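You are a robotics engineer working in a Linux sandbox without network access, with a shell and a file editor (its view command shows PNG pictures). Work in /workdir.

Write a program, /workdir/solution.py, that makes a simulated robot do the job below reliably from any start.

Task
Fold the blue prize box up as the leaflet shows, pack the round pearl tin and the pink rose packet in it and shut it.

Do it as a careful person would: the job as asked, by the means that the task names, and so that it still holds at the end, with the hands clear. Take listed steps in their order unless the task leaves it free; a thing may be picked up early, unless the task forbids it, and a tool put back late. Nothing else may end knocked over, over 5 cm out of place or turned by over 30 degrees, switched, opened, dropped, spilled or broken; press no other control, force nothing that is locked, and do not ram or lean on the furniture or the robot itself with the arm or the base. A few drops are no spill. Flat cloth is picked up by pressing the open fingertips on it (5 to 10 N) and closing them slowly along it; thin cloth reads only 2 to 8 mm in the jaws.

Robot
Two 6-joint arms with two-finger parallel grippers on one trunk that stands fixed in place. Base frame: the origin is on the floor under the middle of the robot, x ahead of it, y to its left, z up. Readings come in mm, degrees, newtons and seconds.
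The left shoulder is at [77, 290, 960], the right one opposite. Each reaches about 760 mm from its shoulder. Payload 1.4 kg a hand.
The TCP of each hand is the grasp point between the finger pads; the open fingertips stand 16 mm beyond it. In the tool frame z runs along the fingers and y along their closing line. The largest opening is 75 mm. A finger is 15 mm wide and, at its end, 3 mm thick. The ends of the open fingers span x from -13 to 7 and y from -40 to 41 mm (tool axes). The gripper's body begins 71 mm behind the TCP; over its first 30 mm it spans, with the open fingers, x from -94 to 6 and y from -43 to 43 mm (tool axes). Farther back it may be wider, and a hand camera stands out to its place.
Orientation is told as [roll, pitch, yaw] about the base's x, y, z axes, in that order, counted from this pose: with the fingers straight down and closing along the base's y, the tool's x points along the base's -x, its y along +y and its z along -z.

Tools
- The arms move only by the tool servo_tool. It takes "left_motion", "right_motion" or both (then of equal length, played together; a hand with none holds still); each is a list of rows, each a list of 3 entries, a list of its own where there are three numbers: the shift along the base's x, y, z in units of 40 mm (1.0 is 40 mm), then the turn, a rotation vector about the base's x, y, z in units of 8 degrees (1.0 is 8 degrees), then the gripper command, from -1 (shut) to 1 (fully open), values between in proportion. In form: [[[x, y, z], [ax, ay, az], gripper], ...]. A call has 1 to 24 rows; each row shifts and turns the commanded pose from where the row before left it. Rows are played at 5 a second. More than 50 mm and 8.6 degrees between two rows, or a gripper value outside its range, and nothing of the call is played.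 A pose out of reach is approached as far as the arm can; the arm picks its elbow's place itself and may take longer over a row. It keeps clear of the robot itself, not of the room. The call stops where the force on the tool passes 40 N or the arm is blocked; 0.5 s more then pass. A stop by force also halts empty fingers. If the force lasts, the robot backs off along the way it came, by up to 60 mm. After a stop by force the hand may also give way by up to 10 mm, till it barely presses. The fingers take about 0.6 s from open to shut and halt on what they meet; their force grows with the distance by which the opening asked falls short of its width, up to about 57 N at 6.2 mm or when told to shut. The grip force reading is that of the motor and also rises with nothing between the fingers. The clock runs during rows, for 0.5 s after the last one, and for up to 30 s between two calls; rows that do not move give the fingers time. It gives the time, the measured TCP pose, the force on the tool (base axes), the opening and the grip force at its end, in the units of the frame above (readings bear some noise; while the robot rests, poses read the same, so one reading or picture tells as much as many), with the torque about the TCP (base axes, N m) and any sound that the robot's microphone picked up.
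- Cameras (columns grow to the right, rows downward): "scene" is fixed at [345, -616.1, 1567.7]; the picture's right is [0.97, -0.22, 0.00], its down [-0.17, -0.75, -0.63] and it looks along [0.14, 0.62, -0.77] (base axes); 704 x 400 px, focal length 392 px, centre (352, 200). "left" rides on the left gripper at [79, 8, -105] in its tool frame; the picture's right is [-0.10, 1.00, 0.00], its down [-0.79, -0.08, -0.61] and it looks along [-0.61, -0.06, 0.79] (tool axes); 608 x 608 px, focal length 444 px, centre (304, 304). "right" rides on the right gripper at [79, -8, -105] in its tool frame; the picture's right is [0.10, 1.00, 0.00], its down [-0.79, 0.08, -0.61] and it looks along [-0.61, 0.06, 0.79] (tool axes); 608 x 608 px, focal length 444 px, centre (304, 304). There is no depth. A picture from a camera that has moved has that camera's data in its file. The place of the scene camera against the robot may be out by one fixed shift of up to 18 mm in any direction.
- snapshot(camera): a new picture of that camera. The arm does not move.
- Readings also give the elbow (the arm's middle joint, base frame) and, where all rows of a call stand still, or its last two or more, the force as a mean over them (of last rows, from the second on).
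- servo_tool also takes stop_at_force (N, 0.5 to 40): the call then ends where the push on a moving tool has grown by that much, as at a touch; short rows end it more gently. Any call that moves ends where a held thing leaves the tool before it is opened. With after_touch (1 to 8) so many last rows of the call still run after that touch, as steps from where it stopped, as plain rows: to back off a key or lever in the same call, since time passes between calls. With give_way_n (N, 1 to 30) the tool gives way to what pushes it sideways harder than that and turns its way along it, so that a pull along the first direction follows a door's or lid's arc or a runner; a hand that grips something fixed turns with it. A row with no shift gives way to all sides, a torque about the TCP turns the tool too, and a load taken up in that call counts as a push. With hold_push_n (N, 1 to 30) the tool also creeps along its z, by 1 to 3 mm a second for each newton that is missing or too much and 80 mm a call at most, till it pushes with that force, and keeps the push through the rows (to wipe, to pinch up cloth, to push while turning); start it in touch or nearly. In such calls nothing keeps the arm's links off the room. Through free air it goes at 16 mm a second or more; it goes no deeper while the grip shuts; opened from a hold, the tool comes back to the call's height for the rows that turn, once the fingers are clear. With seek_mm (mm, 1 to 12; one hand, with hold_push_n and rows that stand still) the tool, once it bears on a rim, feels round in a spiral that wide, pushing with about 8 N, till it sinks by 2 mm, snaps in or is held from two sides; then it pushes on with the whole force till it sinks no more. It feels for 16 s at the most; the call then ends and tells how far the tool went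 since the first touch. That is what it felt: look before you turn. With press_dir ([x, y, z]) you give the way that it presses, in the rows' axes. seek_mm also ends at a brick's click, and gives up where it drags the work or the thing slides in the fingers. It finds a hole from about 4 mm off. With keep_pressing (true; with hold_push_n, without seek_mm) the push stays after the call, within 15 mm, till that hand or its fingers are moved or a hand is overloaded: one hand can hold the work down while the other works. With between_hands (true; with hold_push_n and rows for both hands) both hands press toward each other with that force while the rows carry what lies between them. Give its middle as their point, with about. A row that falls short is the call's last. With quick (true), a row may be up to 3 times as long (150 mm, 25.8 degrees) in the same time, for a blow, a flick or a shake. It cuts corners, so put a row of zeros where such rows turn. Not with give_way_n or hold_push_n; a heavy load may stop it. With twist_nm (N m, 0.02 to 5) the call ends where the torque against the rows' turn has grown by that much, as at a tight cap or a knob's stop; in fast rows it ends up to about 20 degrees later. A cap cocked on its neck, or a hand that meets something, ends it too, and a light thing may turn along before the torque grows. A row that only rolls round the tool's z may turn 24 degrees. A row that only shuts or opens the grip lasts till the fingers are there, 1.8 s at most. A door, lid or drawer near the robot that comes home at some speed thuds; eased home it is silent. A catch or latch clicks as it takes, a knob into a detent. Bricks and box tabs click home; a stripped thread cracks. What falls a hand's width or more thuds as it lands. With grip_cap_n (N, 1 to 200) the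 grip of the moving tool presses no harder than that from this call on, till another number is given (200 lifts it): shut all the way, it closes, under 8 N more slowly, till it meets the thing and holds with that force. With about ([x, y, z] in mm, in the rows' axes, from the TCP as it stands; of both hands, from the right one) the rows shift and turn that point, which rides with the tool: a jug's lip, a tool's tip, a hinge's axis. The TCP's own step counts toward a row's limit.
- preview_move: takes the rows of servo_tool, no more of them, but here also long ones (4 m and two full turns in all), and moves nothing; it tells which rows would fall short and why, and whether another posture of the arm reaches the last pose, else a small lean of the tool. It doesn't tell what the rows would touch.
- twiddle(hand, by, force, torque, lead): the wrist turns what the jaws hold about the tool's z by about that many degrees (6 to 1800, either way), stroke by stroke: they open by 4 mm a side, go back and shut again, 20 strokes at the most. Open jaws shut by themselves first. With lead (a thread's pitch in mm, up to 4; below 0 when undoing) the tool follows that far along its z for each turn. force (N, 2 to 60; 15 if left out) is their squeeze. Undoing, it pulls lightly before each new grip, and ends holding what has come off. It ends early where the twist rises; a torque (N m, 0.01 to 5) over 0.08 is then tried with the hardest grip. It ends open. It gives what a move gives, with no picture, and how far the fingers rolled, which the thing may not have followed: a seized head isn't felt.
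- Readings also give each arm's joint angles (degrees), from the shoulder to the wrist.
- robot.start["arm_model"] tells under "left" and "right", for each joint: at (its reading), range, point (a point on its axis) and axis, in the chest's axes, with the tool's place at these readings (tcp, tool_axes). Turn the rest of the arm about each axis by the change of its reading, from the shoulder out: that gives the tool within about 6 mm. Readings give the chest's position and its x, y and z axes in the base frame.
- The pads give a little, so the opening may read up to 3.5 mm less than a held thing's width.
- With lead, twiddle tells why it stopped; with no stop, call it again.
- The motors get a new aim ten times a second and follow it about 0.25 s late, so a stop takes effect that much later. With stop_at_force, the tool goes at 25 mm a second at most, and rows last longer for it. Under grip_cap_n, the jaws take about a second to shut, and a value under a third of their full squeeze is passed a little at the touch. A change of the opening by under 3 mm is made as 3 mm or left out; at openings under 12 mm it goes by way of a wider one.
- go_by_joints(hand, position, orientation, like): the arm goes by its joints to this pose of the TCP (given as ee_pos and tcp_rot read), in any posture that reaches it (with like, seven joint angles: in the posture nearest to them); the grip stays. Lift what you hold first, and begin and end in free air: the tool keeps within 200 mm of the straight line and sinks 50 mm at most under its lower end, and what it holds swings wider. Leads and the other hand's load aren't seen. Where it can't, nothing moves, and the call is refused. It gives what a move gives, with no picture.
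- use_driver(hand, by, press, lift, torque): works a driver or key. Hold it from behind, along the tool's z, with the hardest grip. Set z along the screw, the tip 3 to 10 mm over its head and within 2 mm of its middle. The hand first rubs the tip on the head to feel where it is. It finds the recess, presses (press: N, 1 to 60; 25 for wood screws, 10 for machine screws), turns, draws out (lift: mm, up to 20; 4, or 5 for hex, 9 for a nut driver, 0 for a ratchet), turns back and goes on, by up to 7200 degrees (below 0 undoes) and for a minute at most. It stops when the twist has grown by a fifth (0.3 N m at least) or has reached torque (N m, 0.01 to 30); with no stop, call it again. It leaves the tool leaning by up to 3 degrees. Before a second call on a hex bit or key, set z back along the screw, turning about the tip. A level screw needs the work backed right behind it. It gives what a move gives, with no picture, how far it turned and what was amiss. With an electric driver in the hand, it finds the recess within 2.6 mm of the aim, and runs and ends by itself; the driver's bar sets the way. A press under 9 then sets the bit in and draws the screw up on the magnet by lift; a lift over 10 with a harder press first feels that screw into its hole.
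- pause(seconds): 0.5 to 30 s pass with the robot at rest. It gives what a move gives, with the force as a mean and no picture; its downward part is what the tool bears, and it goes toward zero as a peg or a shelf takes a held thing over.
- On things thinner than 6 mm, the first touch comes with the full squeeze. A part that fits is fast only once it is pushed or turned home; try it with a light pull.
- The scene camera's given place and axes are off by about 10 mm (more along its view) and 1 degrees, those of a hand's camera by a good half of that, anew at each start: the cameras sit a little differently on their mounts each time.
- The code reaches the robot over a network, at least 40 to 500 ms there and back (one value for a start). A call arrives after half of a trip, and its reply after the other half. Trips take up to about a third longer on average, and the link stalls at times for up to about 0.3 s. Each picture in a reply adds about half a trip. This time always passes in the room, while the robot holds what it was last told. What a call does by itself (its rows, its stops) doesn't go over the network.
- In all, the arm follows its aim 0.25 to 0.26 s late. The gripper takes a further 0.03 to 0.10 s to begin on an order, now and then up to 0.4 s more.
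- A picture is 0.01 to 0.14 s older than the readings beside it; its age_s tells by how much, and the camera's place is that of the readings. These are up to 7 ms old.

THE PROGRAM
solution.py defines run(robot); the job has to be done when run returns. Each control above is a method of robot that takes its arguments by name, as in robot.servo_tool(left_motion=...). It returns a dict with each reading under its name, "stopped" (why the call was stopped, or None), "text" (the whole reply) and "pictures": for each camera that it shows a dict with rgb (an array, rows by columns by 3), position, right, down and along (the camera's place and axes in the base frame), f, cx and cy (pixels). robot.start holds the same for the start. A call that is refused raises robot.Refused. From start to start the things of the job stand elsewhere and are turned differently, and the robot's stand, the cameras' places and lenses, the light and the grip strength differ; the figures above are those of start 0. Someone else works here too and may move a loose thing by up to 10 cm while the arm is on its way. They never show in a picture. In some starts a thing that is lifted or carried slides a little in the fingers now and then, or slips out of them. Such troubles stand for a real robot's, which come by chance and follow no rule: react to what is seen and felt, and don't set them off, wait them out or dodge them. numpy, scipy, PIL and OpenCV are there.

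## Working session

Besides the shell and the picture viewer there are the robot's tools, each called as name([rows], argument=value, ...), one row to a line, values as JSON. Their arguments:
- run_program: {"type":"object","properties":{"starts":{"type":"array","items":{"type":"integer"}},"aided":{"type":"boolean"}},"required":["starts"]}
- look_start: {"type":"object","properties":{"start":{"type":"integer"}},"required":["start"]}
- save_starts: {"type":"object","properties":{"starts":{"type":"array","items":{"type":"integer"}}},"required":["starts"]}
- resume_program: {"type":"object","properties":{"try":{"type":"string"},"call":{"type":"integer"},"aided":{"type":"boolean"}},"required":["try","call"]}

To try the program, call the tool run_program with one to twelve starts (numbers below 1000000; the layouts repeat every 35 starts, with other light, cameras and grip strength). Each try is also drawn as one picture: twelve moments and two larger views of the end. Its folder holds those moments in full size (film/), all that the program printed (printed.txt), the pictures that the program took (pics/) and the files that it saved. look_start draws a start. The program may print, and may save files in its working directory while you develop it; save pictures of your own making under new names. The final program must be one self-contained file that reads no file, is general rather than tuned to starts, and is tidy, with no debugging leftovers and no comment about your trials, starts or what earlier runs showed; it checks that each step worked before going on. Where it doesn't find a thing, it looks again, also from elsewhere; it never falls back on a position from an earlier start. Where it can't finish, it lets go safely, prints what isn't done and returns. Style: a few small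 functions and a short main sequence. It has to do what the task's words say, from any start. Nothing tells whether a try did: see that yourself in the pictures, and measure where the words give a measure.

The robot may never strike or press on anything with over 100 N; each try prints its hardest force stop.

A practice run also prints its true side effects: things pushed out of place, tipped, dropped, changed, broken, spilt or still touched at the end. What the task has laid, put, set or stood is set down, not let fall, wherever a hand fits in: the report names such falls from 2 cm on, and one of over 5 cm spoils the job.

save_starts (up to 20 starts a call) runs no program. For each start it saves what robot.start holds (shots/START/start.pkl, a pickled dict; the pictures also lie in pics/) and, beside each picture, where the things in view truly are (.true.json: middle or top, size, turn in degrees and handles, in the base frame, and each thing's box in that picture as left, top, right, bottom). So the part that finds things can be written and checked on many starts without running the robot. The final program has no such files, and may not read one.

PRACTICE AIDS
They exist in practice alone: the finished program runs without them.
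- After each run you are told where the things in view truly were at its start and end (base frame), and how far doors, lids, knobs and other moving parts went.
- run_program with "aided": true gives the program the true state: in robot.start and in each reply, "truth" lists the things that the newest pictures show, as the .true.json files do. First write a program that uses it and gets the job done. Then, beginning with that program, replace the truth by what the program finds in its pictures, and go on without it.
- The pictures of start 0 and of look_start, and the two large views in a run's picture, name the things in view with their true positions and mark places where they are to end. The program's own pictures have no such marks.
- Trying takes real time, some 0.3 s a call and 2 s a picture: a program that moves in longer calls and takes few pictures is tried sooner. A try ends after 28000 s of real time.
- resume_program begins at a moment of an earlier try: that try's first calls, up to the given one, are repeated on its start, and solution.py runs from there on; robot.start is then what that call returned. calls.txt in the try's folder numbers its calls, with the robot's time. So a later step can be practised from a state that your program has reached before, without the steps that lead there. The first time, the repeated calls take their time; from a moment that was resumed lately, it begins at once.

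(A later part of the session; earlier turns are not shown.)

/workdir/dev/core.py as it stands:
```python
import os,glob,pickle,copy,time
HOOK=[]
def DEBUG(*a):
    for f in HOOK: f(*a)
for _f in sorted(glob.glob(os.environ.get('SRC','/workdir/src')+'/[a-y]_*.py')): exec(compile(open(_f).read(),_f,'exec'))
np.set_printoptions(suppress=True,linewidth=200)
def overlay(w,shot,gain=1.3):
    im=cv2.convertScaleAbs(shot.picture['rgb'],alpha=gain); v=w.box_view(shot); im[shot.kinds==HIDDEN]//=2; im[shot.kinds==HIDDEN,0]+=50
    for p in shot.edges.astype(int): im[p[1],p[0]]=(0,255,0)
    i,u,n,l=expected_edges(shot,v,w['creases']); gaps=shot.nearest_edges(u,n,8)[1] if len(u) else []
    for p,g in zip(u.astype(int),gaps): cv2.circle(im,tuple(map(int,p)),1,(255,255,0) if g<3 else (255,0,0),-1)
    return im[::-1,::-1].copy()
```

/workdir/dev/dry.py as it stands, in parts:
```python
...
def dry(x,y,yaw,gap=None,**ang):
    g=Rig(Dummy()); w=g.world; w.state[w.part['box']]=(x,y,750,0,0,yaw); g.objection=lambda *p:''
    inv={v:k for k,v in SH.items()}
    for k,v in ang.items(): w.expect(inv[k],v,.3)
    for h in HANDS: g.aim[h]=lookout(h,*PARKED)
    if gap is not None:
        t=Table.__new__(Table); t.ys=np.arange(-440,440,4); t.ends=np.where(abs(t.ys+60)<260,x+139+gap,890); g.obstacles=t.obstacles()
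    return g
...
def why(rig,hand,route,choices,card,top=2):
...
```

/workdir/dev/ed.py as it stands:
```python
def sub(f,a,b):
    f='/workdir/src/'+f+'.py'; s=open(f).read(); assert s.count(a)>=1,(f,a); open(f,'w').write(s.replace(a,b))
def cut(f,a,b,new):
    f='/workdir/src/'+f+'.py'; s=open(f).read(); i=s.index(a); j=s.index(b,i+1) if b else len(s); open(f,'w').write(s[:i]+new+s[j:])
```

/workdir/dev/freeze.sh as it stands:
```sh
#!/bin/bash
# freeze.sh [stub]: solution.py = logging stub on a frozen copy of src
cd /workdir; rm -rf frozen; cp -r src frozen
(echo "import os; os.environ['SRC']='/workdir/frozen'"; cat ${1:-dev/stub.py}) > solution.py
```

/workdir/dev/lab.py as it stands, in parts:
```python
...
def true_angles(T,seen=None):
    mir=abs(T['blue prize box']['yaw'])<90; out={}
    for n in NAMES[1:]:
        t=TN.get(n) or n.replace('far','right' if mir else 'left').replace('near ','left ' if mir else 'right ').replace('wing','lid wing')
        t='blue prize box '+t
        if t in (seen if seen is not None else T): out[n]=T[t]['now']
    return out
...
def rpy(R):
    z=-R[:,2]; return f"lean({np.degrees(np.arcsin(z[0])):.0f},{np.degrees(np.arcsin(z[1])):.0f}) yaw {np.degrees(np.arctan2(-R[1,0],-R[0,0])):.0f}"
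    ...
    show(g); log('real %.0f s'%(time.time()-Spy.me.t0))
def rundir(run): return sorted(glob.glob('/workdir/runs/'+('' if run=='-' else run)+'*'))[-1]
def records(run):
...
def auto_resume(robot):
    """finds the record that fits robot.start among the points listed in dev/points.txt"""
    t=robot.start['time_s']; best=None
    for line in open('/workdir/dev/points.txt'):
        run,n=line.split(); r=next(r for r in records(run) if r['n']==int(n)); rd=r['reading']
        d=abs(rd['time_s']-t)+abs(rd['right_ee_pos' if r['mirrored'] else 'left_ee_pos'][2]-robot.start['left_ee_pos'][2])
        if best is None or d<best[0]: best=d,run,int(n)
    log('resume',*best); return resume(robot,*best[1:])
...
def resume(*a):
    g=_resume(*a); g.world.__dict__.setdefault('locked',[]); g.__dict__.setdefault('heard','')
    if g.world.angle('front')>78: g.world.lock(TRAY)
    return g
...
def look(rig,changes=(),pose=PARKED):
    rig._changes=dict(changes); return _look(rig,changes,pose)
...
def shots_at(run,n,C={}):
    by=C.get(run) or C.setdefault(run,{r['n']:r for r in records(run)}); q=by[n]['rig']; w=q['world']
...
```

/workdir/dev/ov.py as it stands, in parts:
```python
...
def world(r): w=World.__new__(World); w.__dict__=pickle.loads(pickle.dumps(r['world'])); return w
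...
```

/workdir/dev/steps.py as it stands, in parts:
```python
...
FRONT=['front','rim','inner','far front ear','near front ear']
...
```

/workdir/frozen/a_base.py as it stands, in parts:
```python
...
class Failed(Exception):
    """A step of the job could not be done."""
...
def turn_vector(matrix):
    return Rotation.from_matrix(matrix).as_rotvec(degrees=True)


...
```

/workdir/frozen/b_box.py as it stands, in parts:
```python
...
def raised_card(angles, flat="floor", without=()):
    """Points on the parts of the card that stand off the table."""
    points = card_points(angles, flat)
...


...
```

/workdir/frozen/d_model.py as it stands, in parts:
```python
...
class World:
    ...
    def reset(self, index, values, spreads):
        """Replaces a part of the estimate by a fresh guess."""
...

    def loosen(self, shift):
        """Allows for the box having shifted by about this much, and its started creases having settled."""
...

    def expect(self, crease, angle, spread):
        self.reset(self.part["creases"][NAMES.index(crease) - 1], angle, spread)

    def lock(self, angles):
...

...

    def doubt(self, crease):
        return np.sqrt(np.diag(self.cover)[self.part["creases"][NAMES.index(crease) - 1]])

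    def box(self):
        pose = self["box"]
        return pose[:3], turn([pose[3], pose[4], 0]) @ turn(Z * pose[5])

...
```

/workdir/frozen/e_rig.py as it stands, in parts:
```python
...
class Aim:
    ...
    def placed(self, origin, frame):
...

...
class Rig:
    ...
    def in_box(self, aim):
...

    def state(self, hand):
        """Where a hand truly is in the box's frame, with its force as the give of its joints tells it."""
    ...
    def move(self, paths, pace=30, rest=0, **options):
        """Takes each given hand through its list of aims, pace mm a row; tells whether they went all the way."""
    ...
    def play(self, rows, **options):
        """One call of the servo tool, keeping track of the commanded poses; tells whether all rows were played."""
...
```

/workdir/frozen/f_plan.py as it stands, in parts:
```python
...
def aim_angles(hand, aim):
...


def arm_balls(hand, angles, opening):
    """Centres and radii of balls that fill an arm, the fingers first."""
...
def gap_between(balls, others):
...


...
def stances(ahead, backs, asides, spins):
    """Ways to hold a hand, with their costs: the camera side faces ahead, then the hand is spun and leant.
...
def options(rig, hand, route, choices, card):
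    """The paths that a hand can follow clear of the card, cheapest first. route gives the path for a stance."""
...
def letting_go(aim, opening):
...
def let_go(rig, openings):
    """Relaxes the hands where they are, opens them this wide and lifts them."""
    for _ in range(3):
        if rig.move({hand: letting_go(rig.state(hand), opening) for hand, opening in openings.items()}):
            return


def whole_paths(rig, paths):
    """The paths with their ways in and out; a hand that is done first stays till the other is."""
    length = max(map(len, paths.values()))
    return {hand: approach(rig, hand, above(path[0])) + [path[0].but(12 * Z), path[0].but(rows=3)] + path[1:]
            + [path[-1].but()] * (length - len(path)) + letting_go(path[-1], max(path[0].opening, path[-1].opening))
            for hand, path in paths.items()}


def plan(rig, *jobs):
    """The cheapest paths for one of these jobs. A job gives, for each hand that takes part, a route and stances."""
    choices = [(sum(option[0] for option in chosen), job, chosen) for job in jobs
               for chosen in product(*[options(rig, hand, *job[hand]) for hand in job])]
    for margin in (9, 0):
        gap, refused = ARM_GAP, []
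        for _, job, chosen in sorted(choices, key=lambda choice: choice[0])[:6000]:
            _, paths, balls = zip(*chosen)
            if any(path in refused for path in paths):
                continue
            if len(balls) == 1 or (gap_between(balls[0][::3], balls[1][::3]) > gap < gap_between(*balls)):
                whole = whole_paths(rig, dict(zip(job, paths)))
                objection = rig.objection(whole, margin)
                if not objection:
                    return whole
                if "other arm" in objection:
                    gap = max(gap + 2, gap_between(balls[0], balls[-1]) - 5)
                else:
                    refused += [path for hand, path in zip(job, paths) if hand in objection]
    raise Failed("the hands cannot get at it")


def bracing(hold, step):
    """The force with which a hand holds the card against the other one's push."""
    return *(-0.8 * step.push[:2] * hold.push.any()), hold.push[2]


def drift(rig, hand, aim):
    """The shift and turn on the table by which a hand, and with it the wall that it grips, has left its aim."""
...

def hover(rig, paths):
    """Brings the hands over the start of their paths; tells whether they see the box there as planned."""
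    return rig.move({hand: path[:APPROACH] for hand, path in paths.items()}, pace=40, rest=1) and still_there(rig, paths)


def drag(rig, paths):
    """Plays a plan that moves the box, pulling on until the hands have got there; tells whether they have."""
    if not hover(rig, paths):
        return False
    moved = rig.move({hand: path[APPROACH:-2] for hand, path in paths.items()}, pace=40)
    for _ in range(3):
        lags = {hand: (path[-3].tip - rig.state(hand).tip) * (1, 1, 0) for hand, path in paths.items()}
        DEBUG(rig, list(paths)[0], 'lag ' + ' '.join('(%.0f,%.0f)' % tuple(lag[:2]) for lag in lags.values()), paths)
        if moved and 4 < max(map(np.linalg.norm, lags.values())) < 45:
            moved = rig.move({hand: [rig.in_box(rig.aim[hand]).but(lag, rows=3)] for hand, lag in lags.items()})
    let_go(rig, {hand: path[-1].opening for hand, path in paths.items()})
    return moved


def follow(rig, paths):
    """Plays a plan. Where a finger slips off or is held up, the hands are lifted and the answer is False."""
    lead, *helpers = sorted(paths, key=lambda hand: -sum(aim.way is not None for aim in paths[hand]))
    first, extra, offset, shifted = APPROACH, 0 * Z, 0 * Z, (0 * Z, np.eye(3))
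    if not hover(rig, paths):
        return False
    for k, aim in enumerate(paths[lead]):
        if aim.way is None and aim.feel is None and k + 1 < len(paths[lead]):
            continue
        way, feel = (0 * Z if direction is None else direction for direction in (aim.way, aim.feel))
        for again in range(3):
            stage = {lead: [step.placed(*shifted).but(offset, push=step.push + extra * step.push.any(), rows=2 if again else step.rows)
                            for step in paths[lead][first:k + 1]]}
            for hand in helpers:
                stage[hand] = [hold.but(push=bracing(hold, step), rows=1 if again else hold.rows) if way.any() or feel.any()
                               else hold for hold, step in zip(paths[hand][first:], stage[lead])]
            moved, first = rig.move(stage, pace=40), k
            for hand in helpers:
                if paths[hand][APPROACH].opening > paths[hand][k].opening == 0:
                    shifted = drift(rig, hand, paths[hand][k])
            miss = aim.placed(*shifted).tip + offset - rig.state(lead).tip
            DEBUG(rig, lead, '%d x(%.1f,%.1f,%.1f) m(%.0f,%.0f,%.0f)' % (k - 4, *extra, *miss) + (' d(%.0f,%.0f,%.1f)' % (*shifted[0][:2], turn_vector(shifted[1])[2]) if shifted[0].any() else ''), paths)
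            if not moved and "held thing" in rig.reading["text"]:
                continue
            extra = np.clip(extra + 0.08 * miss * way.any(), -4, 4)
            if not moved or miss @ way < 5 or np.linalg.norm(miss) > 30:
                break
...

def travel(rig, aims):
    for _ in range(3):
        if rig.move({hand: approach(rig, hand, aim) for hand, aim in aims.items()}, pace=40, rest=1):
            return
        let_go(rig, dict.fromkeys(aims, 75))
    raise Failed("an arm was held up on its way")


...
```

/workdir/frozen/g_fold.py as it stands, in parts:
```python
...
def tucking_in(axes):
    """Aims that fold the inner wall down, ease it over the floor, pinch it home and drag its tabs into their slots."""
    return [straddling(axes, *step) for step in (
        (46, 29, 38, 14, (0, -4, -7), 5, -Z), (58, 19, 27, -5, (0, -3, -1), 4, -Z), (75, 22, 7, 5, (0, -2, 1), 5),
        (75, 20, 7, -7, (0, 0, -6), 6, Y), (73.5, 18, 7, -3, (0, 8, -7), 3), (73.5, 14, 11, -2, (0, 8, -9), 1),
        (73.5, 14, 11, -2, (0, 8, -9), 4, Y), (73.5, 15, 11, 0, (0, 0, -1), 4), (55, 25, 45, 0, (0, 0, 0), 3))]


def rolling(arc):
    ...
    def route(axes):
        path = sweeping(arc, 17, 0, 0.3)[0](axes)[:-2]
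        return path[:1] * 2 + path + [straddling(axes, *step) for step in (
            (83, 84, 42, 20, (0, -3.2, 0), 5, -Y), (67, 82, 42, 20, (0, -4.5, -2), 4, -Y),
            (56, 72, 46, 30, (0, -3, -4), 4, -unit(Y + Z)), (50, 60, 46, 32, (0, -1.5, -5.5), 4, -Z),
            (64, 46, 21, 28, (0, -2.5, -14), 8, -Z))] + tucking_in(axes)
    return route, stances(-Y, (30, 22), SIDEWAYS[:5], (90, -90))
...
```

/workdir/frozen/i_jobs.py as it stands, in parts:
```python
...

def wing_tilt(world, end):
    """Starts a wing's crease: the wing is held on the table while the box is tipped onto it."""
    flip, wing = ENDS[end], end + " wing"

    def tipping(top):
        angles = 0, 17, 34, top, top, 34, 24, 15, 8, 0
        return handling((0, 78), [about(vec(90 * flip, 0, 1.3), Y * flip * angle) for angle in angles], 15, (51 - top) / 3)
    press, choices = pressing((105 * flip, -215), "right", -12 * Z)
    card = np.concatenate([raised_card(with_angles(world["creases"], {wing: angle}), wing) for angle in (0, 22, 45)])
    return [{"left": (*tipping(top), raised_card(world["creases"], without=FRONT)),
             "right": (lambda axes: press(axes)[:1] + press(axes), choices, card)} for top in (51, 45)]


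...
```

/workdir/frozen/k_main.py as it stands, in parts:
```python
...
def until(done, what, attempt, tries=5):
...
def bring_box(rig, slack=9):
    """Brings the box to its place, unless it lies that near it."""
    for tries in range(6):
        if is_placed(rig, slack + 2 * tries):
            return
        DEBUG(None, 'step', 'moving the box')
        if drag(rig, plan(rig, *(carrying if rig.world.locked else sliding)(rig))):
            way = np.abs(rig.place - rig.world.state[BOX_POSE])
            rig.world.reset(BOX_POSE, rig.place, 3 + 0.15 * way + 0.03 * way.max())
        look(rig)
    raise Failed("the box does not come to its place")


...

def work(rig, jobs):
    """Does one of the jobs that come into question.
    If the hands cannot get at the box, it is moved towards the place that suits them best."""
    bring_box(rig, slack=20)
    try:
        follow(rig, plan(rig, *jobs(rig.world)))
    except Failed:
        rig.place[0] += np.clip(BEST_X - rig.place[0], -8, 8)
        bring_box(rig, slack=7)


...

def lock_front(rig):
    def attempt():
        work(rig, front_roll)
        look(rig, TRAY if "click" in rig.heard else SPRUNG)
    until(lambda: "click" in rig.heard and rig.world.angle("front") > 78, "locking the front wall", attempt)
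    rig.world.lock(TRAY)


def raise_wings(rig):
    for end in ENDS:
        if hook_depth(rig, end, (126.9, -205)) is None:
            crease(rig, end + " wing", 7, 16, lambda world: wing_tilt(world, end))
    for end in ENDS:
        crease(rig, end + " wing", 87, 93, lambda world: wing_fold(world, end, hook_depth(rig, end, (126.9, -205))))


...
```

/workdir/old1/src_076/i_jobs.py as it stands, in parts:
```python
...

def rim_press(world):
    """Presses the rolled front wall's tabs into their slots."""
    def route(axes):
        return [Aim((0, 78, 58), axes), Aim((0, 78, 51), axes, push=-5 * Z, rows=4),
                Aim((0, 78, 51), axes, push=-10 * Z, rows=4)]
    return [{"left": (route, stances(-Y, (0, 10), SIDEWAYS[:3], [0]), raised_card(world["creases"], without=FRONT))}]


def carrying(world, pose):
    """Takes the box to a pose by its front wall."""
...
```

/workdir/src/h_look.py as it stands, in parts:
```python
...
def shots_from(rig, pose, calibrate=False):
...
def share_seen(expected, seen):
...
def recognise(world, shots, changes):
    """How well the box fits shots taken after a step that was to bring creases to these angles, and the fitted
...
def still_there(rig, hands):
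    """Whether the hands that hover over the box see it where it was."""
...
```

```bash
cd /workdir; cat > dev/B <<'EOF'
#!/bin/bash
# B run: one line per start with the steps tried
cd /workdir
for d in $(ls -d runs/${1}*); do echo "## ${d#runs/}: $(grep '^==\|^FAILED\|^DONE\|click\|passed its\|Error\|^table' $d/log.txt | uniq | sed 's/^== [0-9]* //; s/ t=[0-9]*//; s/folding the //; s/.*click.*/CLICK/; s/.*passed its limit at \([0-9]*\).*/STOP\1/; s/moving the box/mv/; s/far /F/; s/near /N/; s/front ear/FE/; s/back ear/BE/; s/side/S/; s/wing/W/; s/locking the front wall/roll/; s/packing the [a-z]* /pack-/; s/putting the [a-z]* \([a-z]*\) aS/aside-\1/; s/table \([0-9]*\).*/E\1/' | tr '\n' ',') $(tail -2 $d/log.txt | tr '\n' ' ')"; done
EOF
bash dev/B 077
```

```text
## 077_start0: survey 0.99,mv,mv,E334,FS,FS,NS,FFE,FBE,mv,NFE,NBE,roll,CLICK,mv,FW,FW,NW,mv,back,flap,back,pack-tin,pack-packet,lid,DONE, 367  front=90 rim=81 inner=98 back=88 lid=94 flap=86 FS=90 FFE=90 FBE=90 FW=100 NS=90 NFE=90 NBE=89 NW=93 x=440 y=82 yaw=-4 real 749 s 
## 077_start1: survey 0.98,aside-tin,mv,mv,E234,FS,FS,FS,FS,NS,FS,NS,FFE,RESYNC left [-4.9  3.2 -1.2],FBE,NFE,NBE,RESYNC right [-3.9  3.3  3.3],roll,roll,roll,roll,roll,FAILED roll did not come off, 279  front=90 rim=74 inner=104 FS=88 FFE=90 FBE=86 NS=90 NFE=90 NBE=90 x=386 y=9 real 571 s 
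## 077_start10: survey 0.99,aside-tin,aside-tin,mv,E186,FS,FS,FS,NS,FS,RESYNC left [-3.1  1.   5.2],NS,FFE,FBE,mv,NFE,NBE,roll,CLICK,mv,FW,NW,FW,NW,back,flap,back,pack-tin,pack-tin,pack-packet,FAILED the hands cannot get at the rose packet, 408  front=89 rim=83 inner=96 back=44 lid=13 flap=70 FS=89 FFE=90 FBE=85 FW=101 NS=90 NFE=90 NBE=87 NW=100 x=393 y=78 yaw=-2 real 928 s 
## 077_start2: survey 0.99,mv,mv,E286,FS,FS,NS,FFE,FBE,NFE,NBE,roll,CLICK,mv,FW,FW,NW,back,flap,back,pack-tin,pack-tin,pack-packet,RESYNC right [-7.   0.5  1. ],lid,DONE, 363  front=90 rim=82 inner=98 back=88 lid=94 flap=85 FS=90 FFE=90 FBE=90 FW=101 NS=91 NFE=90 NBE=90 NW=94 x=381 y=107 yaw=6 real 871 s 
## 077_start3: survey 0.98,mv,mv,mv,E230,FS,FS,NS,FS,NS,NS,FFE,FBE,NFE,NBE,roll,roll,roll,roll,roll,FAILED roll did not come off, 263  front=90 rim=73 inner=105 FS=88 FFE=90 FBE=86 NS=91 NFE=90 NBE=87 x=387 y=9 real 641 s 
## 077_start4: survey 0.99,aside-tin,mv,mv,E178,FS,FS,NS,FS,NS,FFE,FBE,mv,NFE,NBE,roll,CLICK,mv,FW,NW,FW,NW,back,flap,back,pack-tin,pack-packet,lid,DONE, 407  front=90 rim=80 inner=99 back=88 lid=93 flap=86 FS=89 FFE=90 FBE=90 FW=100 NS=90 NFE=90 NBE=89 NW=96 x=399 y=92 yaw=-3 real 863 s 
## 077_start5: survey 0.99,aside-tin,mv,E194,FS,FS,FS,NS,FS,NS,FFE,FBE,mv,NFE,NBE,roll,CLICK,mv,FW,NW,FW,NW,back,flap,back,pack-tin,pack-packet,lid,DONE, 404  front=90 rim=82 inner=97 back=87 lid=93 flap=86 FS=89 FFE=90 FBE=90 FW=97 NS=90 NFE=90 NBE=89 NW=93 x=382 y=94 real 888 s 
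## 077_start6: survey 0.99,aside-packet,mv,mv,E274,FS,FS,NS,FFE,FBE,NFE,NBE,mv,RESYNC left [-1.5  0.3  6. ],roll,roll,roll,roll,roll,FAILED roll did not come off, 236  front=90 rim=74 inner=105 FS=88 FFE=90 FBE=86 NS=91 NFE=90 NBE=89 x=395 y=5 real 506 s 
## 077_start8: survey 0.99,aside-tin,mv,mv,E334,FS,FS,NS,FFE,FBE,mv,NFE,NBE,mv,roll,roll,roll,mv,roll,roll,FAILED roll did not come off, 319  front=52 rim=39 inner=71 FS=83 FFE=85 FBE=87 NS=82 NFE=90 NBE=88 x=417 y=-26 yaw=3 real 719 s 
## 077_start9: survey 0.99,survey 0.99,mv,mv,mv,E238,FS,FS,FS,NS,FS,NS,FFE,FBE,mv,RESYNC right [ 0.5 -5.2  5.2],NFE,NBE,roll,CLICK,mv,FW,NW,FW,NW,RESYNC left [-5.8 -1.6 -0. ],back,flap,back,pack-tin,pack-packet,lid,DONE, 434  front=90 rim=80 inner=99 back=88 lid=94 flap=85 FS=90 FFE=90 FBE=86 FW=101 NS=90 NFE=90 NBE=89 NW=97 x=386 y=83 yaw=-2 real 892 s 
```

```bash
cd /workdir; for s in 1 3 6 8 4; do bash dev/S 077_start$s 'locking' | awk 'NR<=2||$1+0>=12||/look|!/' | sed 's/ d([^)]*)//'; done; V='^ glance' bash dev/L 077_start6 | tail -12
```

```text
== 224 locking the front wall t=418
 plan 2s l lean(-10,29) yaw 5 o0 r lean(-8,-20) yaw 93 o40
12 m(-4,3,-5) l(1,87,82) r(-99,-44,17) front=89 FFE=89 NS=92
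13 m(-4,2,-3) l(-0,72,78) r(-99,-44,17) rim=16 inner=13 FFE=92
14 m(-4,3,-4) l(-0,60,64) r(-99,-44,17) rim=36 FFE=95
15 m(-2,2,-2) l(-2,55,50) r(-99,-44,17) rim=52 inner=20 FFE=97
   ! 240 ['stopped in row 8 (left hand): the held thing left the tool
16 m(2,-2,13) l(-5,61,28) r(-99,-45,18) front=88 rim=78 inner=73 FS=89 FFE=89 y=2
16 m(3,-4,15) l(-8,66,26) r(-99,-44,17) rim=81 inner=75 y=5
17 m(11,-1,12) l(-18,55,13) r(-100,-43,17) rim=76 inner=66
18 m(11,-0,7) l(-17,61,13) r(-99,-43,18) front=90 rim=80 inner=78 FFE=92
20 m(11,-3,5) l(-14,71,15) o 10.0 r(-96,-44,17) rim=72 inner=108 FFE=90
23 m(7,-5,6) l(-12,74,8) r(-97,-44,17) rim=75 inner=105 NS=90 y=9 yaw=2
27 m(-1,1,-1) l(-5,67,86) r(-90,-34,87)
look 251 0.71 (384,5,1) e(-2,-4,-0.3) front=43/90 rim=28/74 inner=40/104 FS=89 FFE=83/90 NS=84
== 205 locking the front wall t=463
 plan 2s l lean(-10,29) yaw 5 o0 r lean(-8,-20) yaw 93 o40
12 m(0,4,-2) l(-9,84,79) r(-105,-48,18) front=90 FFE=90 NS=92
13 m(0,0,-0) l(-9,72,75) r(-105,-48,18) rim=16 inner=12 FFE=92 NFE=95
14 m(0,3,-0) l(-10,59,61) r(-104,-49,18) rim=39 FFE=96 NFE=100
15 m(0,2,1) l(-9,53,47) r(-104,-48,18) rim=57 inner=20 FS=83 NFE=95
   ! 221 ['stopped in row 8 (left hand): the held thing left the tool
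16 m(1,-1,2) l(-9,58,39) r(-104,-50,19) front=89 rim=69 inner=60 FS=87 FFE=92 NFE=90 y=5
16 m(-1,-2,4) l(-7,59,37) r(-103,-49,18) rim=79 FFE=89
17 m(6,0,7) l(-15,49,17) r(-104,-49,18)
   ! 226 ['stopped in row 4 (left hand): the held thing left the tool
18 m(7,-3,4) l(-14,57,16) r(-104,-50,19) rim=81 inner=77
18 m(6,-0,4) l(-14,57,16) r(-103,-48,18) FFE=91
20 m(6,-0,2) l(-13,65,18) o 10.1 r(-102,-48,18) front=90 rim=72 inner=108
23 m(5,-5,2) l(-13,69,13) r(-102,-50,18) FFE=90 y=8
27 m(-2,-1,-0) l(-6,64,85) r(-91,-32,88) inner=105
look 235 0.71 (380,3,1) e(-7,-6,-0.4) front=42/90 rim=28/73 inner=40/105 FS=89 FFE=84/90 NS=84
== 181 locking the front wall t=363
 plan 2s l lean(-10,29) yaw 5 o0 r lean(-8,-20) yaw 93 o40
12 m(-0,4,-3) l(-4,87,80) r(-100,-46,17) front=90 FFE=90 NS=92 tilt=0
13 m(0,1,-1) l(-6,74,76) r(-100,-46,17) rim=16 inner=12 FFE=93 NFE=94
14 m(0,2,-3) l(-6,62,63) r(-100,-46,17) rim=37 FFE=96 NFE=98
15 m(-1,1,-1) l(-5,57,49) r(-99,-46,17) rim=62 FS=83 FFE=101 NFE=91
   ! 197 ['stopped in row 8 (left hand): the held thing left the tool
16 m(3,-2,11) l(-7,63,30) r(-100,-46,18) front=88 rim=72 inner=83 FS=89 FFE=89
16 m(3,-4,13) l(-8,67,28) r(-98,-45,17) rim=75 inner=81
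17 m(12,1,13) l(-17,55,11) r(-99,-44,18) rim=70 inner=73 y=0
18 m(9,0,7) l(-14,63,13) r(-98,-44,18) rim=74 inner=88 x=393
20 m(9,1,4) l(-11,71,16) o 9.9 r(-95,-42,18) front=90 inner=108 x=396 y=2
23 m(8,-5,4) l(-12,78,10) r(-96,-43,17) x=394 y=6 yaw=-1
27 m(-1,1,-2) l(-4,71,87) r(-90,-34,87) inner=105
look 208 0.70 (386,10,-1) e(-9,5,0.1) front=43/90 rim=29/74 inner=40/105 FS=89 FFE=78/90 NS=84
== 202 locking the front wall t=429
 plan 1s l lean(-0,22) yaw 0 o0 r lean(-8,-20) yaw 93 o40
12 m(8,6,-3) l(-17,82,79) r(-103,-50,18) front=90 FFE=91 NS=92 tilt=0
13 m(3,-2,2) l(-12,74,73) r(-103,-50,18) rim=14 inner=12
14 m(2,0,1) l(-12,61,59) r(-103,-50,18) rim=37 FFE=95
15 m(2,1,-0) l(-12,55,48) r(-103,-49,18) rim=57 inner=15 FS=83 FFE=98
16 m(2,2,1) l(-11,57,40) r(-103,-49,18) rim=70 inner=48 FS=87 FFE=94
17 m(0,1,7) l(-10,49,17) r(-103,-50,18) rim=72 inner=65 FFE=92
18 m(0,2,5) l(-10,56,15) r(-103,-49,18) inner=85
   ! 221 ['stopped in row 2 (left hand): the held thing left the tool
   ! 222 ['stopped (left hand): the held thing left the tool
20 m(0,2,3) l(-9,60,17) o 17.1 r(-102,-51,18) front=89 rim=68 inner=99 FFE=90
20 m(-0,2,3) l(-8,62,18) o 9.9 r(-102,-50,18) front=90 inner=111 y=2
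23 m(0,-3,6) l(-10,70,8) r(-101,-50,18) y=7 yaw=2
27 m(1,3,1) l(-11,61,84) r(-91,-32,86) front=52 rim=37 inner=65 FS=83 FFE=85 NS=82 NFE=88 x=424 y=-1
look 229 0.72 (421,-4,2) e(-3,-3,-1.3) front=55/52 rim=39/37 inner=61/65 NFE=91/88
== 208 locking the front wall t=399
 plan 1s l lean(-10,29) yaw 5 o0 r lean(-8,-20) yaw 93 o40
12 m(1,2,-1) l(-6,89,78) r(-100,-42,17) front=86 rim=6 inner=5 FFE=89 NS=92 NFE=90
13 m(1,1,-0) l(-6,74,75) r(-100,-42,16) front=91 rim=13 inner=10 FFE=92
14 m(2,0,-3) l(-7,63,63) r(-99,-43,17) rim=32 inner=13 FFE=95 NFE=91
15 m(2,1,-1) l(-7,56,49) r(-99,-42,17) rim=52 inner=18 FFE=98
   ! 224 ['stopped in row 8 (left hand): the held thing left the tool
16 m(3,-1,3) l(-6,59,38) r(-98,-44,17) front=86 rim=86 inner=43 FS=90 FFE=89 NFE=90 y=4
16 m(1,2,4) l(-5,58,37) r(-99,-43,17) inner=41
17 m(5,0,10) l(-11,51,14) r(-99,-43,17) front=88 rim=96 inner=45
18 m(5,3,6) l(-10,57,14) r(-99,-42,17) inner=60
   ! 230 ['heard: click, click']
20 m(5,3,4) l(-11,64,16) o 9.6 r(-99,-43,17) front=90 rim=79 inner=101 y=6
23 m(2,-2,3) l(-13,70,11) r(-102,-44,16) x=388 y=9 yaw=0
27 m(-2,0,-2) l(-9,66,87) r(-90,-33,86)
look 235 0.93 (375,7,-1) e(-12,-2,-0.9) front=88/90 rim=67/80 inner=107/100 FS=91 FFE=90/90 NS=90/91 NFE=89
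look 208 0.70 (386,10,-1) e(-9,5,0.1) front=43/90 rim=29/74 inner=40/105 FS=89 FFE=78/90 NS=84
== 208 locking the front wall t=416  plan 2s l lean(-0,35) yaw 0 o75 r lean(-0,-20) yaw 90 o40
look 215 0.71 (386,10,-1) e(-9,5,0.1) front=43/90 rim=28/74 inner=40/105 FFE=79/90 NS=89
== 215 locking the front wall t=429  plan 2s l lean(-0,35) yaw 0 o75 r lean(-0,-20) yaw 90 o40
look 222 0.71 (385,10,-1) e(-10,5,0.1) front=43/90 rim=28/74 inner=40/105 FFE=79/90
== 222 locking the front wall t=443  plan 2s l lean(-0,35) yaw 0 o75 r lean(-0,-20) yaw 90 o40
look 229 0.72 (385,10,-1) e(-10,5,0.2) front=43/90 rim=28/74 inner=39/105 FFE=80/90
== 229 locking the front wall t=456  plan 2s l lean(-0,35) yaw 0 o75 r lean(-0,-20) yaw 90 o40
look 236 0.72 (385,10,-1) e(-10,5,0.2) front=43/90 rim=27/74 inner=39/105 FFE=80/90
FAILED locking the front wall did not come off
236 front=90 rim=74 inner=105 FS=88 FFE=90 FBE=86 NS=91 NFE=90 NBE=89 x=395 y=5
real 506 s
```

```bash
cd /workdir/dev; python - <<'EOF'
from ed import *
sub('f_plan','letting_go(path[-1], max(path[0].opening, path[-1].opening))','letting_go(path[-1], max(aim.opening for aim in path))')
cut('f_plan','def plan(','def bracing','''def plan(rig, *jobs):
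    """The cheapest paths for one of these jobs. A job gives, for each hand that takes part, a route and stances."""
    choices = [(sum(option[0] for option in chosen), job, chosen) for job in jobs
               for chosen in product(*[options(rig, hand, *job[hand]) for hand in job])]
    resting = {hand: arm_balls(hand, aim_angles(hand, aim), aim.opening) for hand, aim in rig.aim.items()}
    for margin in (9, 0):
        gap, refused = ARM_GAP, []
        for _, job, chosen in sorted(choices, key=lambda choice: choice[0])[:6000]:
            _, paths, swept = zip(*chosen)
            left, right = {**resting, **dict(zip(job, swept))}.values()
            if not any(path in refused for path in paths) and gap_between(left[::3], right[::3]) > gap < gap_between(left, right):
                whole = whole_paths(rig, dict(zip(job, paths)))
                objection = rig.objection(whole, margin)
                if not objection:
                    return whole
                if "other arm" in objection:
                    gap = max(gap + 2, gap_between(left, right) - 5)
                else:
                    refused += [path for hand, path in zip(job, paths) if hand in objection]
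    raise Failed("the hands cannot get at it")


''')
cut('f_plan','def hover(','def travel','''def drag(rig, paths):
    """Takes hands that move the box along their paths, pulling on until they have got there; tells whether they have."""
    moved = rig.move(paths, pace=40)
    for _ in range(3):
        lags = {hand: (path[-1].tip - rig.state(hand).tip) * (1, 1, 0) for hand, path in paths.items()}
        DEBUG(rig, list(paths)[0], 'lag ' + ' '.join('(%.0f,%.0f)' % tuple(lag[:2]) for lag in lags.values()), paths)
        if moved and 4 < max(map(np.linalg.norm, lags.values())) < 45:
            moved = rig.move({hand: [rig.in_box(rig.aim[hand]).but(lag, rows=3)] for hand, lag in lags.items()})
    return moved


def follow(rig, paths):
    """Takes hands that fold the card along their paths; False as soon as a finger slips off or is held up."""
    lead, *helpers = sorted(paths, key=lambda hand: -sum(aim.way is not None for aim in paths[hand]))
    first, extra, offset, shifted = 0, 0 * Z, 0 * Z, (0 * Z, np.eye(3))
    for k, aim in enumerate(paths[lead]):
        if aim.way is None and aim.feel is None and k + 1 < len(paths[lead]):
            continue
        way, feel = (0 * Z if direction is None else direction for direction in (aim.way, aim.feel))
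        for again in range(3):
            stage = {lead: [step.placed(*shifted).but(offset, push=step.push + extra * step.push.any(), rows=2 if again else step.rows)
                            for step in paths[lead][first:k + 1]]}
            for hand in helpers:
                stage[hand] = [hold.but(push=bracing(hold, step), rows=1 if again else hold.rows) if way.any() or feel.any()
                               else hold for hold, step in zip(paths[hand][first:], stage[lead])]
            moved, first = rig.move(stage, pace=40) or "held thing" in rig.reading["text"], k
            for hand in helpers:
                if paths[hand][0].opening > paths[hand][k].opening == 0:
                    shifted = drift(rig, hand, paths[hand][k])
            miss = aim.placed(*shifted).tip + offset - rig.state(lead).tip
            DEBUG(rig, lead, '%d x(%.1f,%.1f,%.1f) m(%.0f,%.0f,%.0f)' % (k, *extra, *miss) + (' d(%.0f,%.0f,%.1f)' % (*shifted[0][:2], turn_vector(shifted[1])[2]) if shifted[0].any() else ''), paths)
            if moved and rig.reading["stopped"]:
                continue
            extra = np.clip(extra + 0.08 * miss * way.any(), -4, 4)
            if not moved or miss @ way < 5 or np.linalg.norm(miss) > 30:
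                break
        if not moved or miss @ way > 12 or miss @ feel < -16 or np.linalg.norm(miss) > 30:
            return False
        first, offset = k + 1, offset - feel * np.clip(miss @ feel, -6, 2)
    return True


def carry_out(rig, paths, play=follow):
    """Plays a plan if the hovering hands see the box where it was, and lets go; tells whether all went as planned."""
    if not (rig.move({hand: path[:APPROACH] for hand, path in paths.items()}, pace=40, rest=1) and still_there(rig, paths)):
        return False
    done = play(rig, {hand: path[APPROACH:-2] for hand, path in paths.items()})
    let_go(rig, {hand: path[-1].opening for hand, path in paths.items()})
    return done


''')
sub('g_fold','''(75, 20, 7, -7, (0, 0, -6), 6, Y), (73.5, 18, 7, -3, (0, 8, -7), 3), (73.5, 14, 11, -2, (0, 8, -9), 1),
        (73.5, 14, 11, -2, (0, 8, -9), 4, Y), (73.5, 15, 11, 0, (0, 0, -1), 4), (55, 25, 45, 0, (0, 0, 0), 3))]''','''(75, 20, 7, -7, (0, 0, -6), 6, Y), (75, 19, 7, -1, (0, 0, -5), 3))]''')
sub('g_fold','ease it over the floor, pinch it home and drag its tabs into their slots.','ease it over the floor and pinch it home.')
sub('g_fold','''(50, 60, 46, 32, (0, -1.5, -5.5), 4, -Z),
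            (64, 46, 21, 28, (0, -2.5, -14), 8, -Z))''','''(64, 62, 28, 38, (0, -1, -10), 6, -Z),
            (63, 46, 25, 30, (0, -2.5, -14), 8, -Z))''')
sub('i_jobs','def wing_tilt','''def rim_press(rig):
    """Lays the backs of the right hand's fingers on the rolled wall that the left one holds, and presses."""
    def pressing_at(offset):
        def route(axes):
            spot = Aim((rig.state("left").tip + (offset, 8, 0)) * (1, 1, 0) + 50 * Z, axes)
            return [spot.but(10 * Z), spot.but(push=-8 * Z, rows=3)] + [spot.but(push=-19 * Z, rows=6)] * 2
        return route, stances(Y, (30, 22, 38), SIDEWAYS[:5], [0]), raised_card(rig.world["creases"], without=FRONT)
    return [{"right": pressing_at(offset)} for offset in (-55, -65)]


def wing_tilt''')
sub('k_main','if drag(rig, plan(rig, *(carrying if rig.world.locked else sliding)(rig))):','if carry_out(rig, plan(rig, *(carrying if rig.world.locked else sliding)(rig)), drag):')
sub('k_main','def work(rig, jobs):','def work(rig, jobs, play=follow):')
sub('k_main','follow(rig, plan(rig, *jobs(rig.world)))','carry_out(rig, plan(rig, *jobs(rig.world)), play)')
sub('k_main','''def lock_front(rig):
    def attempt():
        work(rig, front_roll)
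''','''def roll_and_press(rig, paths):
    """Rolls the front wall; unless its tabs click home by themselves, the helping hand presses them in."""
    if follow(rig, paths) and ("click" not in rig.heard or DEBUG_ALWAYS):
        let_go(rig, {"right": 40})
        rig.go("left", rig.state("left").but(opening=0, push=-7 * Z, rows=3), grip_cap_n=11)
        DEBUG(rig, 'left', 'hold', paths)
        with suppress(Failed):
            path = plan(rig, *rim_press(rig))["right"]
            rig.go("right", *path[:-2])
            DEBUG(rig, 'right', 'press', paths)


def lock_front(rig):
    def attempt():
        work(rig, front_roll, roll_and_press)
''')
sub('k_main',' and ("click" not in rig.heard or DEBUG_ALWAYS)',' and "click" not in rig.heard')
sub('f_plan','''opening) for hand, opening in openings.items()}):''','''opening) for hand, opening in openings.items()}, grip_cap_n=200):''')
EOF
python - <<'EOF'
from dry import *
for x in (385,440):
  for side in (0,1,2):
    g=dry(x,10,0,None,**EARS); ax=stances(-Y,[30],SIDEWAYS[side:side+1],[90,-90]); ax=[a for c,a in ax if a[0,0]<0][0]
    a=tucking_in(ax)[-1]; g.aim['left']=a.placed(*g.world.box()); g.state=lambda h:a
    L=arm_balls('left',aim_angles('left',g.aim['left']),10)
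    print(x,rpy(a.axes),[[(rpy(o[1][0].axes)[4:-7],round(gap_between(L,o[2]))) for o in options(g,'right',*j['right'])] for j in rim_press(g)][1])
EOF
```

```text
385 lean(-0,-1) yaw 0 []
385 lean(-10,-0) yaw -0 []
385 lean(10,-0) yaw 0 []
440 lean(-0,-1) yaw 0 []
440 lean(-10,-0) yaw -0 []
440 lean(10,-0) yaw 0 []
```

```bash
cd /workdir/dev; python - <<'EOF'
from dry import *
for x in (385,):
    g=dry(x,10,0,None,**EARS); ax=stances(-Y,[30],SIDEWAYS[1:2],[90,-90]); ax=[a for c,a in ax if a[0,0]<0][0]
    a=tucking_in(ax)[-1]; g.aim['left']=a.placed(*g.world.box()); g.state=lambda h:a
    why(g,'right',*rim_press(g)[1]['right'],top=5)
    L=arm_balls('left',aim_angles('left',g.aim['left']),10)
    for off in (-65,65):
        def route(axes):
            spot = Aim((off,86,50), axes)
            return [spot.but(10 * Z), spot.but(push=-8 * Z, rows=3)] + [spot.but(push=-19 * Z, rows=6)] * 2
        O=options(g,'right',route,stances(Y,(10,20,30,40,50),SIDEWAYS,range(0,360,30)),raised_card(g.world['creases'],without=FRONT))
        print(off,len(O)); 
        for gp,s in sorted([(round(gap_between(L,o[2])),rpy(o[1][0].axes)) for o in O],reverse=True)[:14]: print('  ',gp,s)
EOF
```

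```text
    right lean(20,-35) yaw -90 q6=-7@1 lead=-5@2 q4=35@9
    right lean(20,-28) yaw -90 q6=-9@2 lead=-2@2 q4=32@9
    right lean(20,-21) yaw -90 q6=-11@2 lead=2@2 q4=29@9
    right lean(10,-37) yaw -90 q6=-16@2 lead=-11@2 card=37@1
    right lean(10,-29) yaw -90 q6=-16@1 lead=-7@2 q4=37@9
-65 73
   -34 lean(-30,-9) yaw 62
   -40 lean(10,-20) yaw 154
   -41 lean(-20,-9) yaw 90
   -41 lean(-0,-20) yaw 122
   -45 lean(30,-42) yaw 60
   -45 lean(30,-17) yaw -59
   -45 lean(-20,-9) yaw 28
   -47 lean(10,-20) yaw 122
   -47 lean(-10,-10) yaw -2
   -47 lean(-0,-10) yaw 150
   -48 lean(30,-34) yaw 41
   -48 lean(-10,-20) yaw 58
   -48 lean(-10,-10) yaw 60
   -48 lean(-10,-10) yaw 120
65 0
```

```bash
cd /workdir/dev; python - <<'EOF'
from dry import *
x=390
g=dry(x,10,0,None,**EARS)
def route(axes):
    spot = Aim((-75,78,50), axes)
    return [spot.but(10 * Z), spot.but(push=-8 * Z, rows=3)] + [spot.but(push=-16 * Z, rows=6)] * 2
O=options(g,'right',route,stances(Y,(10,20,30,40,50,60),SIDEWAYS+(40,-40),range(0,360,30)),raised_card(g.world['creases'],without=FRONT))
print(len(O))
for px in (0,25,50):
  for side in (20,10,0,-10,-20,-30):
    ax=[a for c,a in stances(-Y,[30],[side],[90,-90]) if a[0,0]<0][0]
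    a=tucking_in(ax)[-1].but(px*X); L=arm_balls('left',aim_angles('left',a.placed(*g.world.box())),10)
    print(px,rpy(a.axes)[4:13],[(gp,s.replace('lean','').replace(' yaw ','')) for gp,s in sorted([(round(gap_between(L,o[2])),rpy(o[1][0].axes)) for o in O],reverse=True)[:3]])
EOF
```

```text
167
0 (-20,1) y [(1, '(20,-46)-42'), (-1, '(10,-59)-8'), (-2, '(10,-39)-51')]
0 (-10,-0)  [(5, '(10,-59)-8'), (2, '(10,-39)-51'), (1, '(10,-49)-14')]
0 (-0,-1) y [(15, '(10,-39)-51'), (13, '(10,-59)-8'), (9, '(10,-29)-55')]
0 (10,-0) y [(28, '(10,-39)-51'), (18, '(20,-46)-42'), (17, '(10,-59)-8')]
0 (20,1) ya [(34, '(10,-39)-51'), (29, '(20,-46)-42'), (25, '(20,-37)-50')]
0 (30,3) ya [(43, '(10,-39)-51'), (42, '(20,-46)-42'), (37, '(20,-37)-50')]
25 (-20,1) y [(11, '(10,-59)-8'), (10, '(10,-39)-51'), (5, '(10,-49)-14')]
25 (-10,-0)  [(18, '(10,-59)-8'), (16, '(10,-39)-51'), (11, '(20,-46)-42')]
25 (-0,-1) y [(22, '(20,-46)-42'), (21, '(10,-39)-51'), (19, '(20,-37)-50')]
25 (10,-0) y [(34, '(20,-46)-42'), (30, '(10,-39)-51'), (24, '(20,-37)-50')]
25 (20,1) ya [(43, '(20,-46)-42'), (36, '(10,-39)-51'), (35, '(10,-59)-8')]
25 (30,3) ya [(52, '(10,-39)-51'), (50, '(20,-46)-42'), (46, '(20,-37)-50')]
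50 (-20,1) y [(8, '(30,-42)-90'), (8, '(10,-59)-8'), (7, '(20,-46)-42')]
50 (-10,-0)  [(20, '(10,-59)-8'), (19, '(20,-46)-42'), (18, '(30,-42)-90')]
50 (-0,-1) y [(30, '(20,-46)-42'), (27, '(10,-59)-8'), (25, '(10,-39)-51')]
50 (10,-0) y [(39, '(10,-59)-8'), (36, '(20,-46)-42'), (36, '(10,-49)-14')]
50 (20,1) ya [(49, '(20,-46)-42'), (46, '(10,-59)-8'), (44, '(10,-39)-51')]
50 (30,3) ya [(61, '(10,-39)-51'), (58, '(20,-46)-42'), (54, '(20,-37)-50')]
```

```bash
cd /workdir/dev; cat > t8.py <<'EOF'
from lab import *
import sys
for a in sys.argv[1:]:
    run,n=a.split(':'); shots,r=shots_at(run,int(n)); w=copy.deepcopy(r['rig']['world']); A=true_angles(r['truth'])
    w.loosen(6); w.lock(TRAY); L=np.array(w.fit(shots)); k=[NAMES.index(c) for c in ('front','rim','inner')]; kk=[NAMES.index(c) for c in TRAY]
    print(a,'front %.0f'%A['front'],'all %.2f'%share_seen(*L),'wall %.2f'%share_seen(*L[:,k]),'tray %.2f'%share_seen(*L[:,kk]),(L[1,k]/L[0,k]).round(2),L[0,k].round())
EOF
python t8.py 075_start0:224 075_start4:227 075_start7:195 075_start9:282 077_start8:229 > /tmp/a1 & python t8.py 077_start1:251 077_start3:235 077_start6:208 077_start4:235 > /tmp/a2; wait; cat /tmp/a1 /tmp/a2
```

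```text
075_start0:224 front 52 all 0.46 wall 0.71 tray 0.63 [0.72 0.96 0.52] [389. 144. 140.]
075_start4:227 front 52 all 0.67 wall 0.60 tray 0.59 [0.4  0.91 0.99] [398. 124. 120.]
075_start7:195 front 90 all 0.95 wall 0.96 tray 0.89 [0.98 1.   1.  ] [398. 119. 118.]
075_start9:282 front 52 all 0.39 wall 0.72 tray 0.56 [0.74 0.94 0.51] [379. 126. 121.]
077_start8:229 front 52 all 0.77 wall 0.65 tray 0.66 [0.65 0.89 0.44] [450. 150. 141.]Traceback (most recent call last):
  File "/workdir/dev/t8.py", line 4, in <module>
    run,n=a.split(':'); shots,r=shots_at(run,int(n)); w=copy.deepcopy(r['rig']['world']); A=true_angles(r['truth'])
                                ~~~~~~~~^^^^^^^^^^^^
  File "/workdir/dev/lab.py", line 116, in shots_at
    by=C.get(run) or C.setdefault(run,{r['n']:r for r in records(run)}); q=by[n]['rig']; w=q['world']
                                                                           ~~^^^
KeyError: 251
```

```bash
cd /workdir/dev; sed -i "s|^def rundir(run): return |def rundir(run): return '/workdir/runs/'+run if os.path.isdir('/workdir/runs/'+run) else |" lab.py; sed -i 's|for d in $(ls -d runs/${1}\*)|for d in $([ -d runs/$1 ] \&\& echo runs/$1 \|\| ls -d runs/${1}*)|' L;  python t8.py 077_start1:251 077_start3:235 > /tmp/a1 & python t8.py 077_start6:208 077_start4:235 > /tmp/a2; wait; cat /tmp/a1 /tmp/a2
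```

```text
077_start1:251 front 90 all 0.95 wall 0.96 tray 0.90 [0.98 1.   1.  ] [393. 126. 126.]
077_start3:235 front 90 all 0.94 wall 0.94 tray 0.89 [0.96 1.   1.  ] [391. 107. 107.]
077_start6:208 front 90 all 0.94 wall 0.95 tray 0.89 [0.97 1.   1.  ] [400. 127. 121.]
077_start4:235 front 90 all 0.95 wall 0.96 tray 0.91 [0.97 1.   1.  ] [401. 123. 122.]
```

```bash
cd /workdir/dev; python - <<'EOF'
from ed import *
sub('g_fold','''(75, 20, 7, -7, (0, 0, -6), 6, Y), (75, 19, 7, -1, (0, 0, -5), 3))]''','''(75, 20, 7, -7, (0, 0, -6), 6, Y), (73.5, 18, 7, -3, (0, 8, -7), 3), (73.5, 14, 11, -2, (0, 8, -9), 1),
        (73.5, 14, 11, -2, (0, 8, -9), 4, Y), (73.5, 15, 11, 0, (0, 0, -1), 4))]''')
sub('g_fold','ease it over the floor and pinch it home.','ease it over the floor, pinch it home and drag its tabs into their slots.')
cut('i_jobs','def rim_press','def wing_tilt','''def rim_press(world):
    """Presses the rolled front wall's tabs into their slots."""
    def route(axes):
        return [Aim((0, 77, 58), axes), Aim((0, 77, 51), axes, push=-5 * Z, rows=4),
                Aim((0, 77, 51), axes, push=-16 * Z, rows=4), Aim((0, 77, 51), axes, push=-16 * Z, rows=4)]
    return [{"left": (route, stances(-Y, (0, 10), SIDEWAYS[:3], [0]), raised_card(world["creases"], without=FRONT))}]


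''')
sub('k_main','def work(rig, jobs, play=follow):','def work(rig, jobs):')
sub('k_main','carry_out(rig, plan(rig, *jobs(rig.world)), play)','carry_out(rig, plan(rig, *jobs(rig.world)))')
cut('k_main','def roll_and_press','def raise_wings','''def roll_front(rig):
    """One try at rolling the front wall. If the tray is then seen to stand, its creases count as locked."""
    work(rig, front_roll)
    tray = deepcopy(rig.world)
    tray.lock(TRAY)
    share, tray = recognise(tray, shots_from(rig, PARKED), TRAY)
    DEBUG(rig, 'look', (share, tray))
    if share > (0.7 if "click" in rig.heard else 0.82):
        rig.world = tray
    else:
        look(rig, SPRUNG)


def lock_front(rig):
    until(lambda: rig.world.locked, "rolling the front wall", partial(roll_front, rig))
    for _ in range(2):
        if "click" not in rig.heard:
            DEBUG(None, 'step', 'press')
            work(rig, rim_press)
            look(rig)


''')
sub('f_plan',', grip_cap_n=200):','):')
sub('d_model','''        self.reset(self.part["creases"][NAMES.index(crease) - 1], angle, spread)
''','''        if crease not in self.locked:
            self.reset(self.part["creases"][NAMES.index(crease) - 1], angle, spread)
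''')
cut('d_model','    def doubt','    def box(','')
EOF
grep -n "doubt" ../src/*.py; sed -i 's/locking the front wall/rolling the front wall/' B
sed -i "s/    if g.world.angle('front')>78: g.world.lock(TRAY)/    pass/" lab.py
cat > points.txt <<'EOF'
077_start1 224
077_start3 205
077_start6 181
077_start8 202
EOF
cat > x_roll.py <<'EOF'
import sys; sys.path.insert(0,'/workdir/dev')
from lab import *
def run(robot):
    g=auto_resume(robot); look(g,g._changes); play(g,[lock_front])
EOF
cd ..; bash dev/freeze.sh dev/x_roll.py; cd dev; python -c "import lab"
```

```text
(no output)
```

resume_program(try="077_start1", call=224, aided=true)

```text
start 1: the program ran to its end; ended at 490 s after 39 calls; force stops 0; side effects: none; picture: runs/078_start1/film.png
truly, at the start (base frame, mm): blue prize box middle [383.0, -78.0, 751.0], turned 151.0 degrees; round pearl tin middle [453.0, 231.0, 760.0], turned -177.0 degrees; blue prize box inside top [383.0, -80.0, 753.0], turned 151.0 degrees; pink rose packet middle [453.0, -501.0, 760.0], turned 139.0 degrees; blue prize box back wall middle [332.0, -171.0, 751.0], turned to -0.0 degrees (shut 90.0, open 0.0); blue prize box lid middle [284.0, -259.0, 751.0], turned to -0.0 degrees (shut 90.0, open 0.0); blue prize box right back ear middle [232.0, -115.0, 751.0], turned to 0.0 degrees (shut 90.0, open 0.0); blue prize box right lid wing middle [190.0, -211.0, 751.0], turned to 0.0 degrees (shut 90.0, open 0.0); blue prize box left back ear middle [434.0, -226.0, 751.0], turned to 0.0 degrees (shut 90.0, open 0.0); blue prize box left lid wing middle [375.0, -313.0, 751.0], turned to 0.0 degrees (shut 90.0, open 0.0); blue prize box right side middle [282.0, -22.0, 751.0], turned to 0.0 degrees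 (shut 90.0, open 0.0); blue prize box lid flap middle [237.0, -343.0, 751.0], turned to 0.0 degrees (shut 90.0, open 0.0); blue prize box left side middle [485.0, -134.0, 751.0], turned to 0.0 degrees (shut 90.0, open 0.0); blue prize box front wall middle [435.0, 14.0, 751.0], turned to -0.0 degrees (shut 90.0, open 0.0); blue prize box right front ear middle [334.0, 72.0, 751.0], turned to -0.0 degrees (shut 90.0, open 0.0); blue prize box wall top middle [448.0, 38.0, 751.0], turned to -0.0 degrees (shut 90.0, open 0.0)
truly, at the end (base frame, mm): blue prize box middle [385.0, 9.0, 751.0], turned -178.0 degrees; round pearl tin middle [488.0, 282.0, 760.0], turned -177.0 degrees; blue prize box inside top [385.0, 8.0, 753.0], turned -178.0 degrees; pink rose packet middle [453.0, -501.0, 760.0], turned 139.0 degrees; blue prize box lid flap middle [395.0, -293.0, 752.0], turned to 0.5 degrees (shut 90.0, open 0.0); blue prize box lid middle [392.0, -197.0, 752.0], turned to -0.1 degrees (shut 90.0, open 0.0); blue prize box right lid wing middle [287.0, -204.0, 752.0], turned to 1.2 degrees (shut 90.0, open 0.0); blue prize box wall top middle [382.0, 88.0, 800.0], turned to 80.1 degrees (shut 90.0, open 0.0); blue prize box left lid wing middle [497.0, -196.0, 752.0], turned to 1.1 degrees (shut 90.0, open 0.0); blue prize box front wall middle [382.0, 91.0, 776.0], turned to 89.5 degrees (shut 90.0, open 0.0); blue prize box inner wall middle [382.0, 84.0, 777.0], turned to 98.9 degrees (shut 90.0, open 0.0); blue prize box back wall middle [388.0, -96.0, 752.0], turned to 0.1 degrees (shut 90.0, open 0.0); blue prize box right back ear middle [323.0, -71.0, 776.0], turned to 89.6 degrees (shut 90.0, open 0.0); blue prize box left front ear middle [445.0, 90.0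, 776.0], turned to 89.6 degrees (shut 90.0, open 0.0); blue prize box left back ear middle [453.0, -68.0, 776.0], turned to 86.0 degrees (shut 90.0, open 0.0); blue prize box right side middle [293.0, 6.0, 776.0], turned to 88.8 degrees (shut 90.0, open 0.0)
truly, parts that move: blue prize box back wall turns from 90 (shut) to 0 (open) degrees: -0 at the start, -1.1 to 13.5 on the way, 0.1 at the end; blue prize box lid turns from 90 (shut) to 0 (open) degrees: -0 at the start, -0.2 to 5.6 on the way, -0.1 at the end; blue prize box right back ear turns from 90 (shut) to 0 (open) degrees: 0 at the start, -3 to 156.8 on the way, 89.6 at the end; blue prize box right lid wing turns from 90 (shut) to 0 (open) degrees: 0 at the start, 0 to 1.4 on the way, 1.2 at the end; blue prize box left back ear turns from 90 (shut) to 0 (open) degrees: 0 at the start, -6.3 to 149.9 on the way, 86 at the end; blue prize box left lid wing turns from 90 (shut) to 0 (open) degrees: 0 at the start, 0 to 1.4 on the way, 1.1 at the end; blue prize box right side turns from 90 (shut) to 0 (open) degrees: 0 at the start, -0.1 to 136 on the way, 88.8 at the end; blue prize box lid flap turns from 90 (shut) to 0 (open) degrees: 0 at the start, 0 to 0.6 on the way, 0.5 at the end
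```

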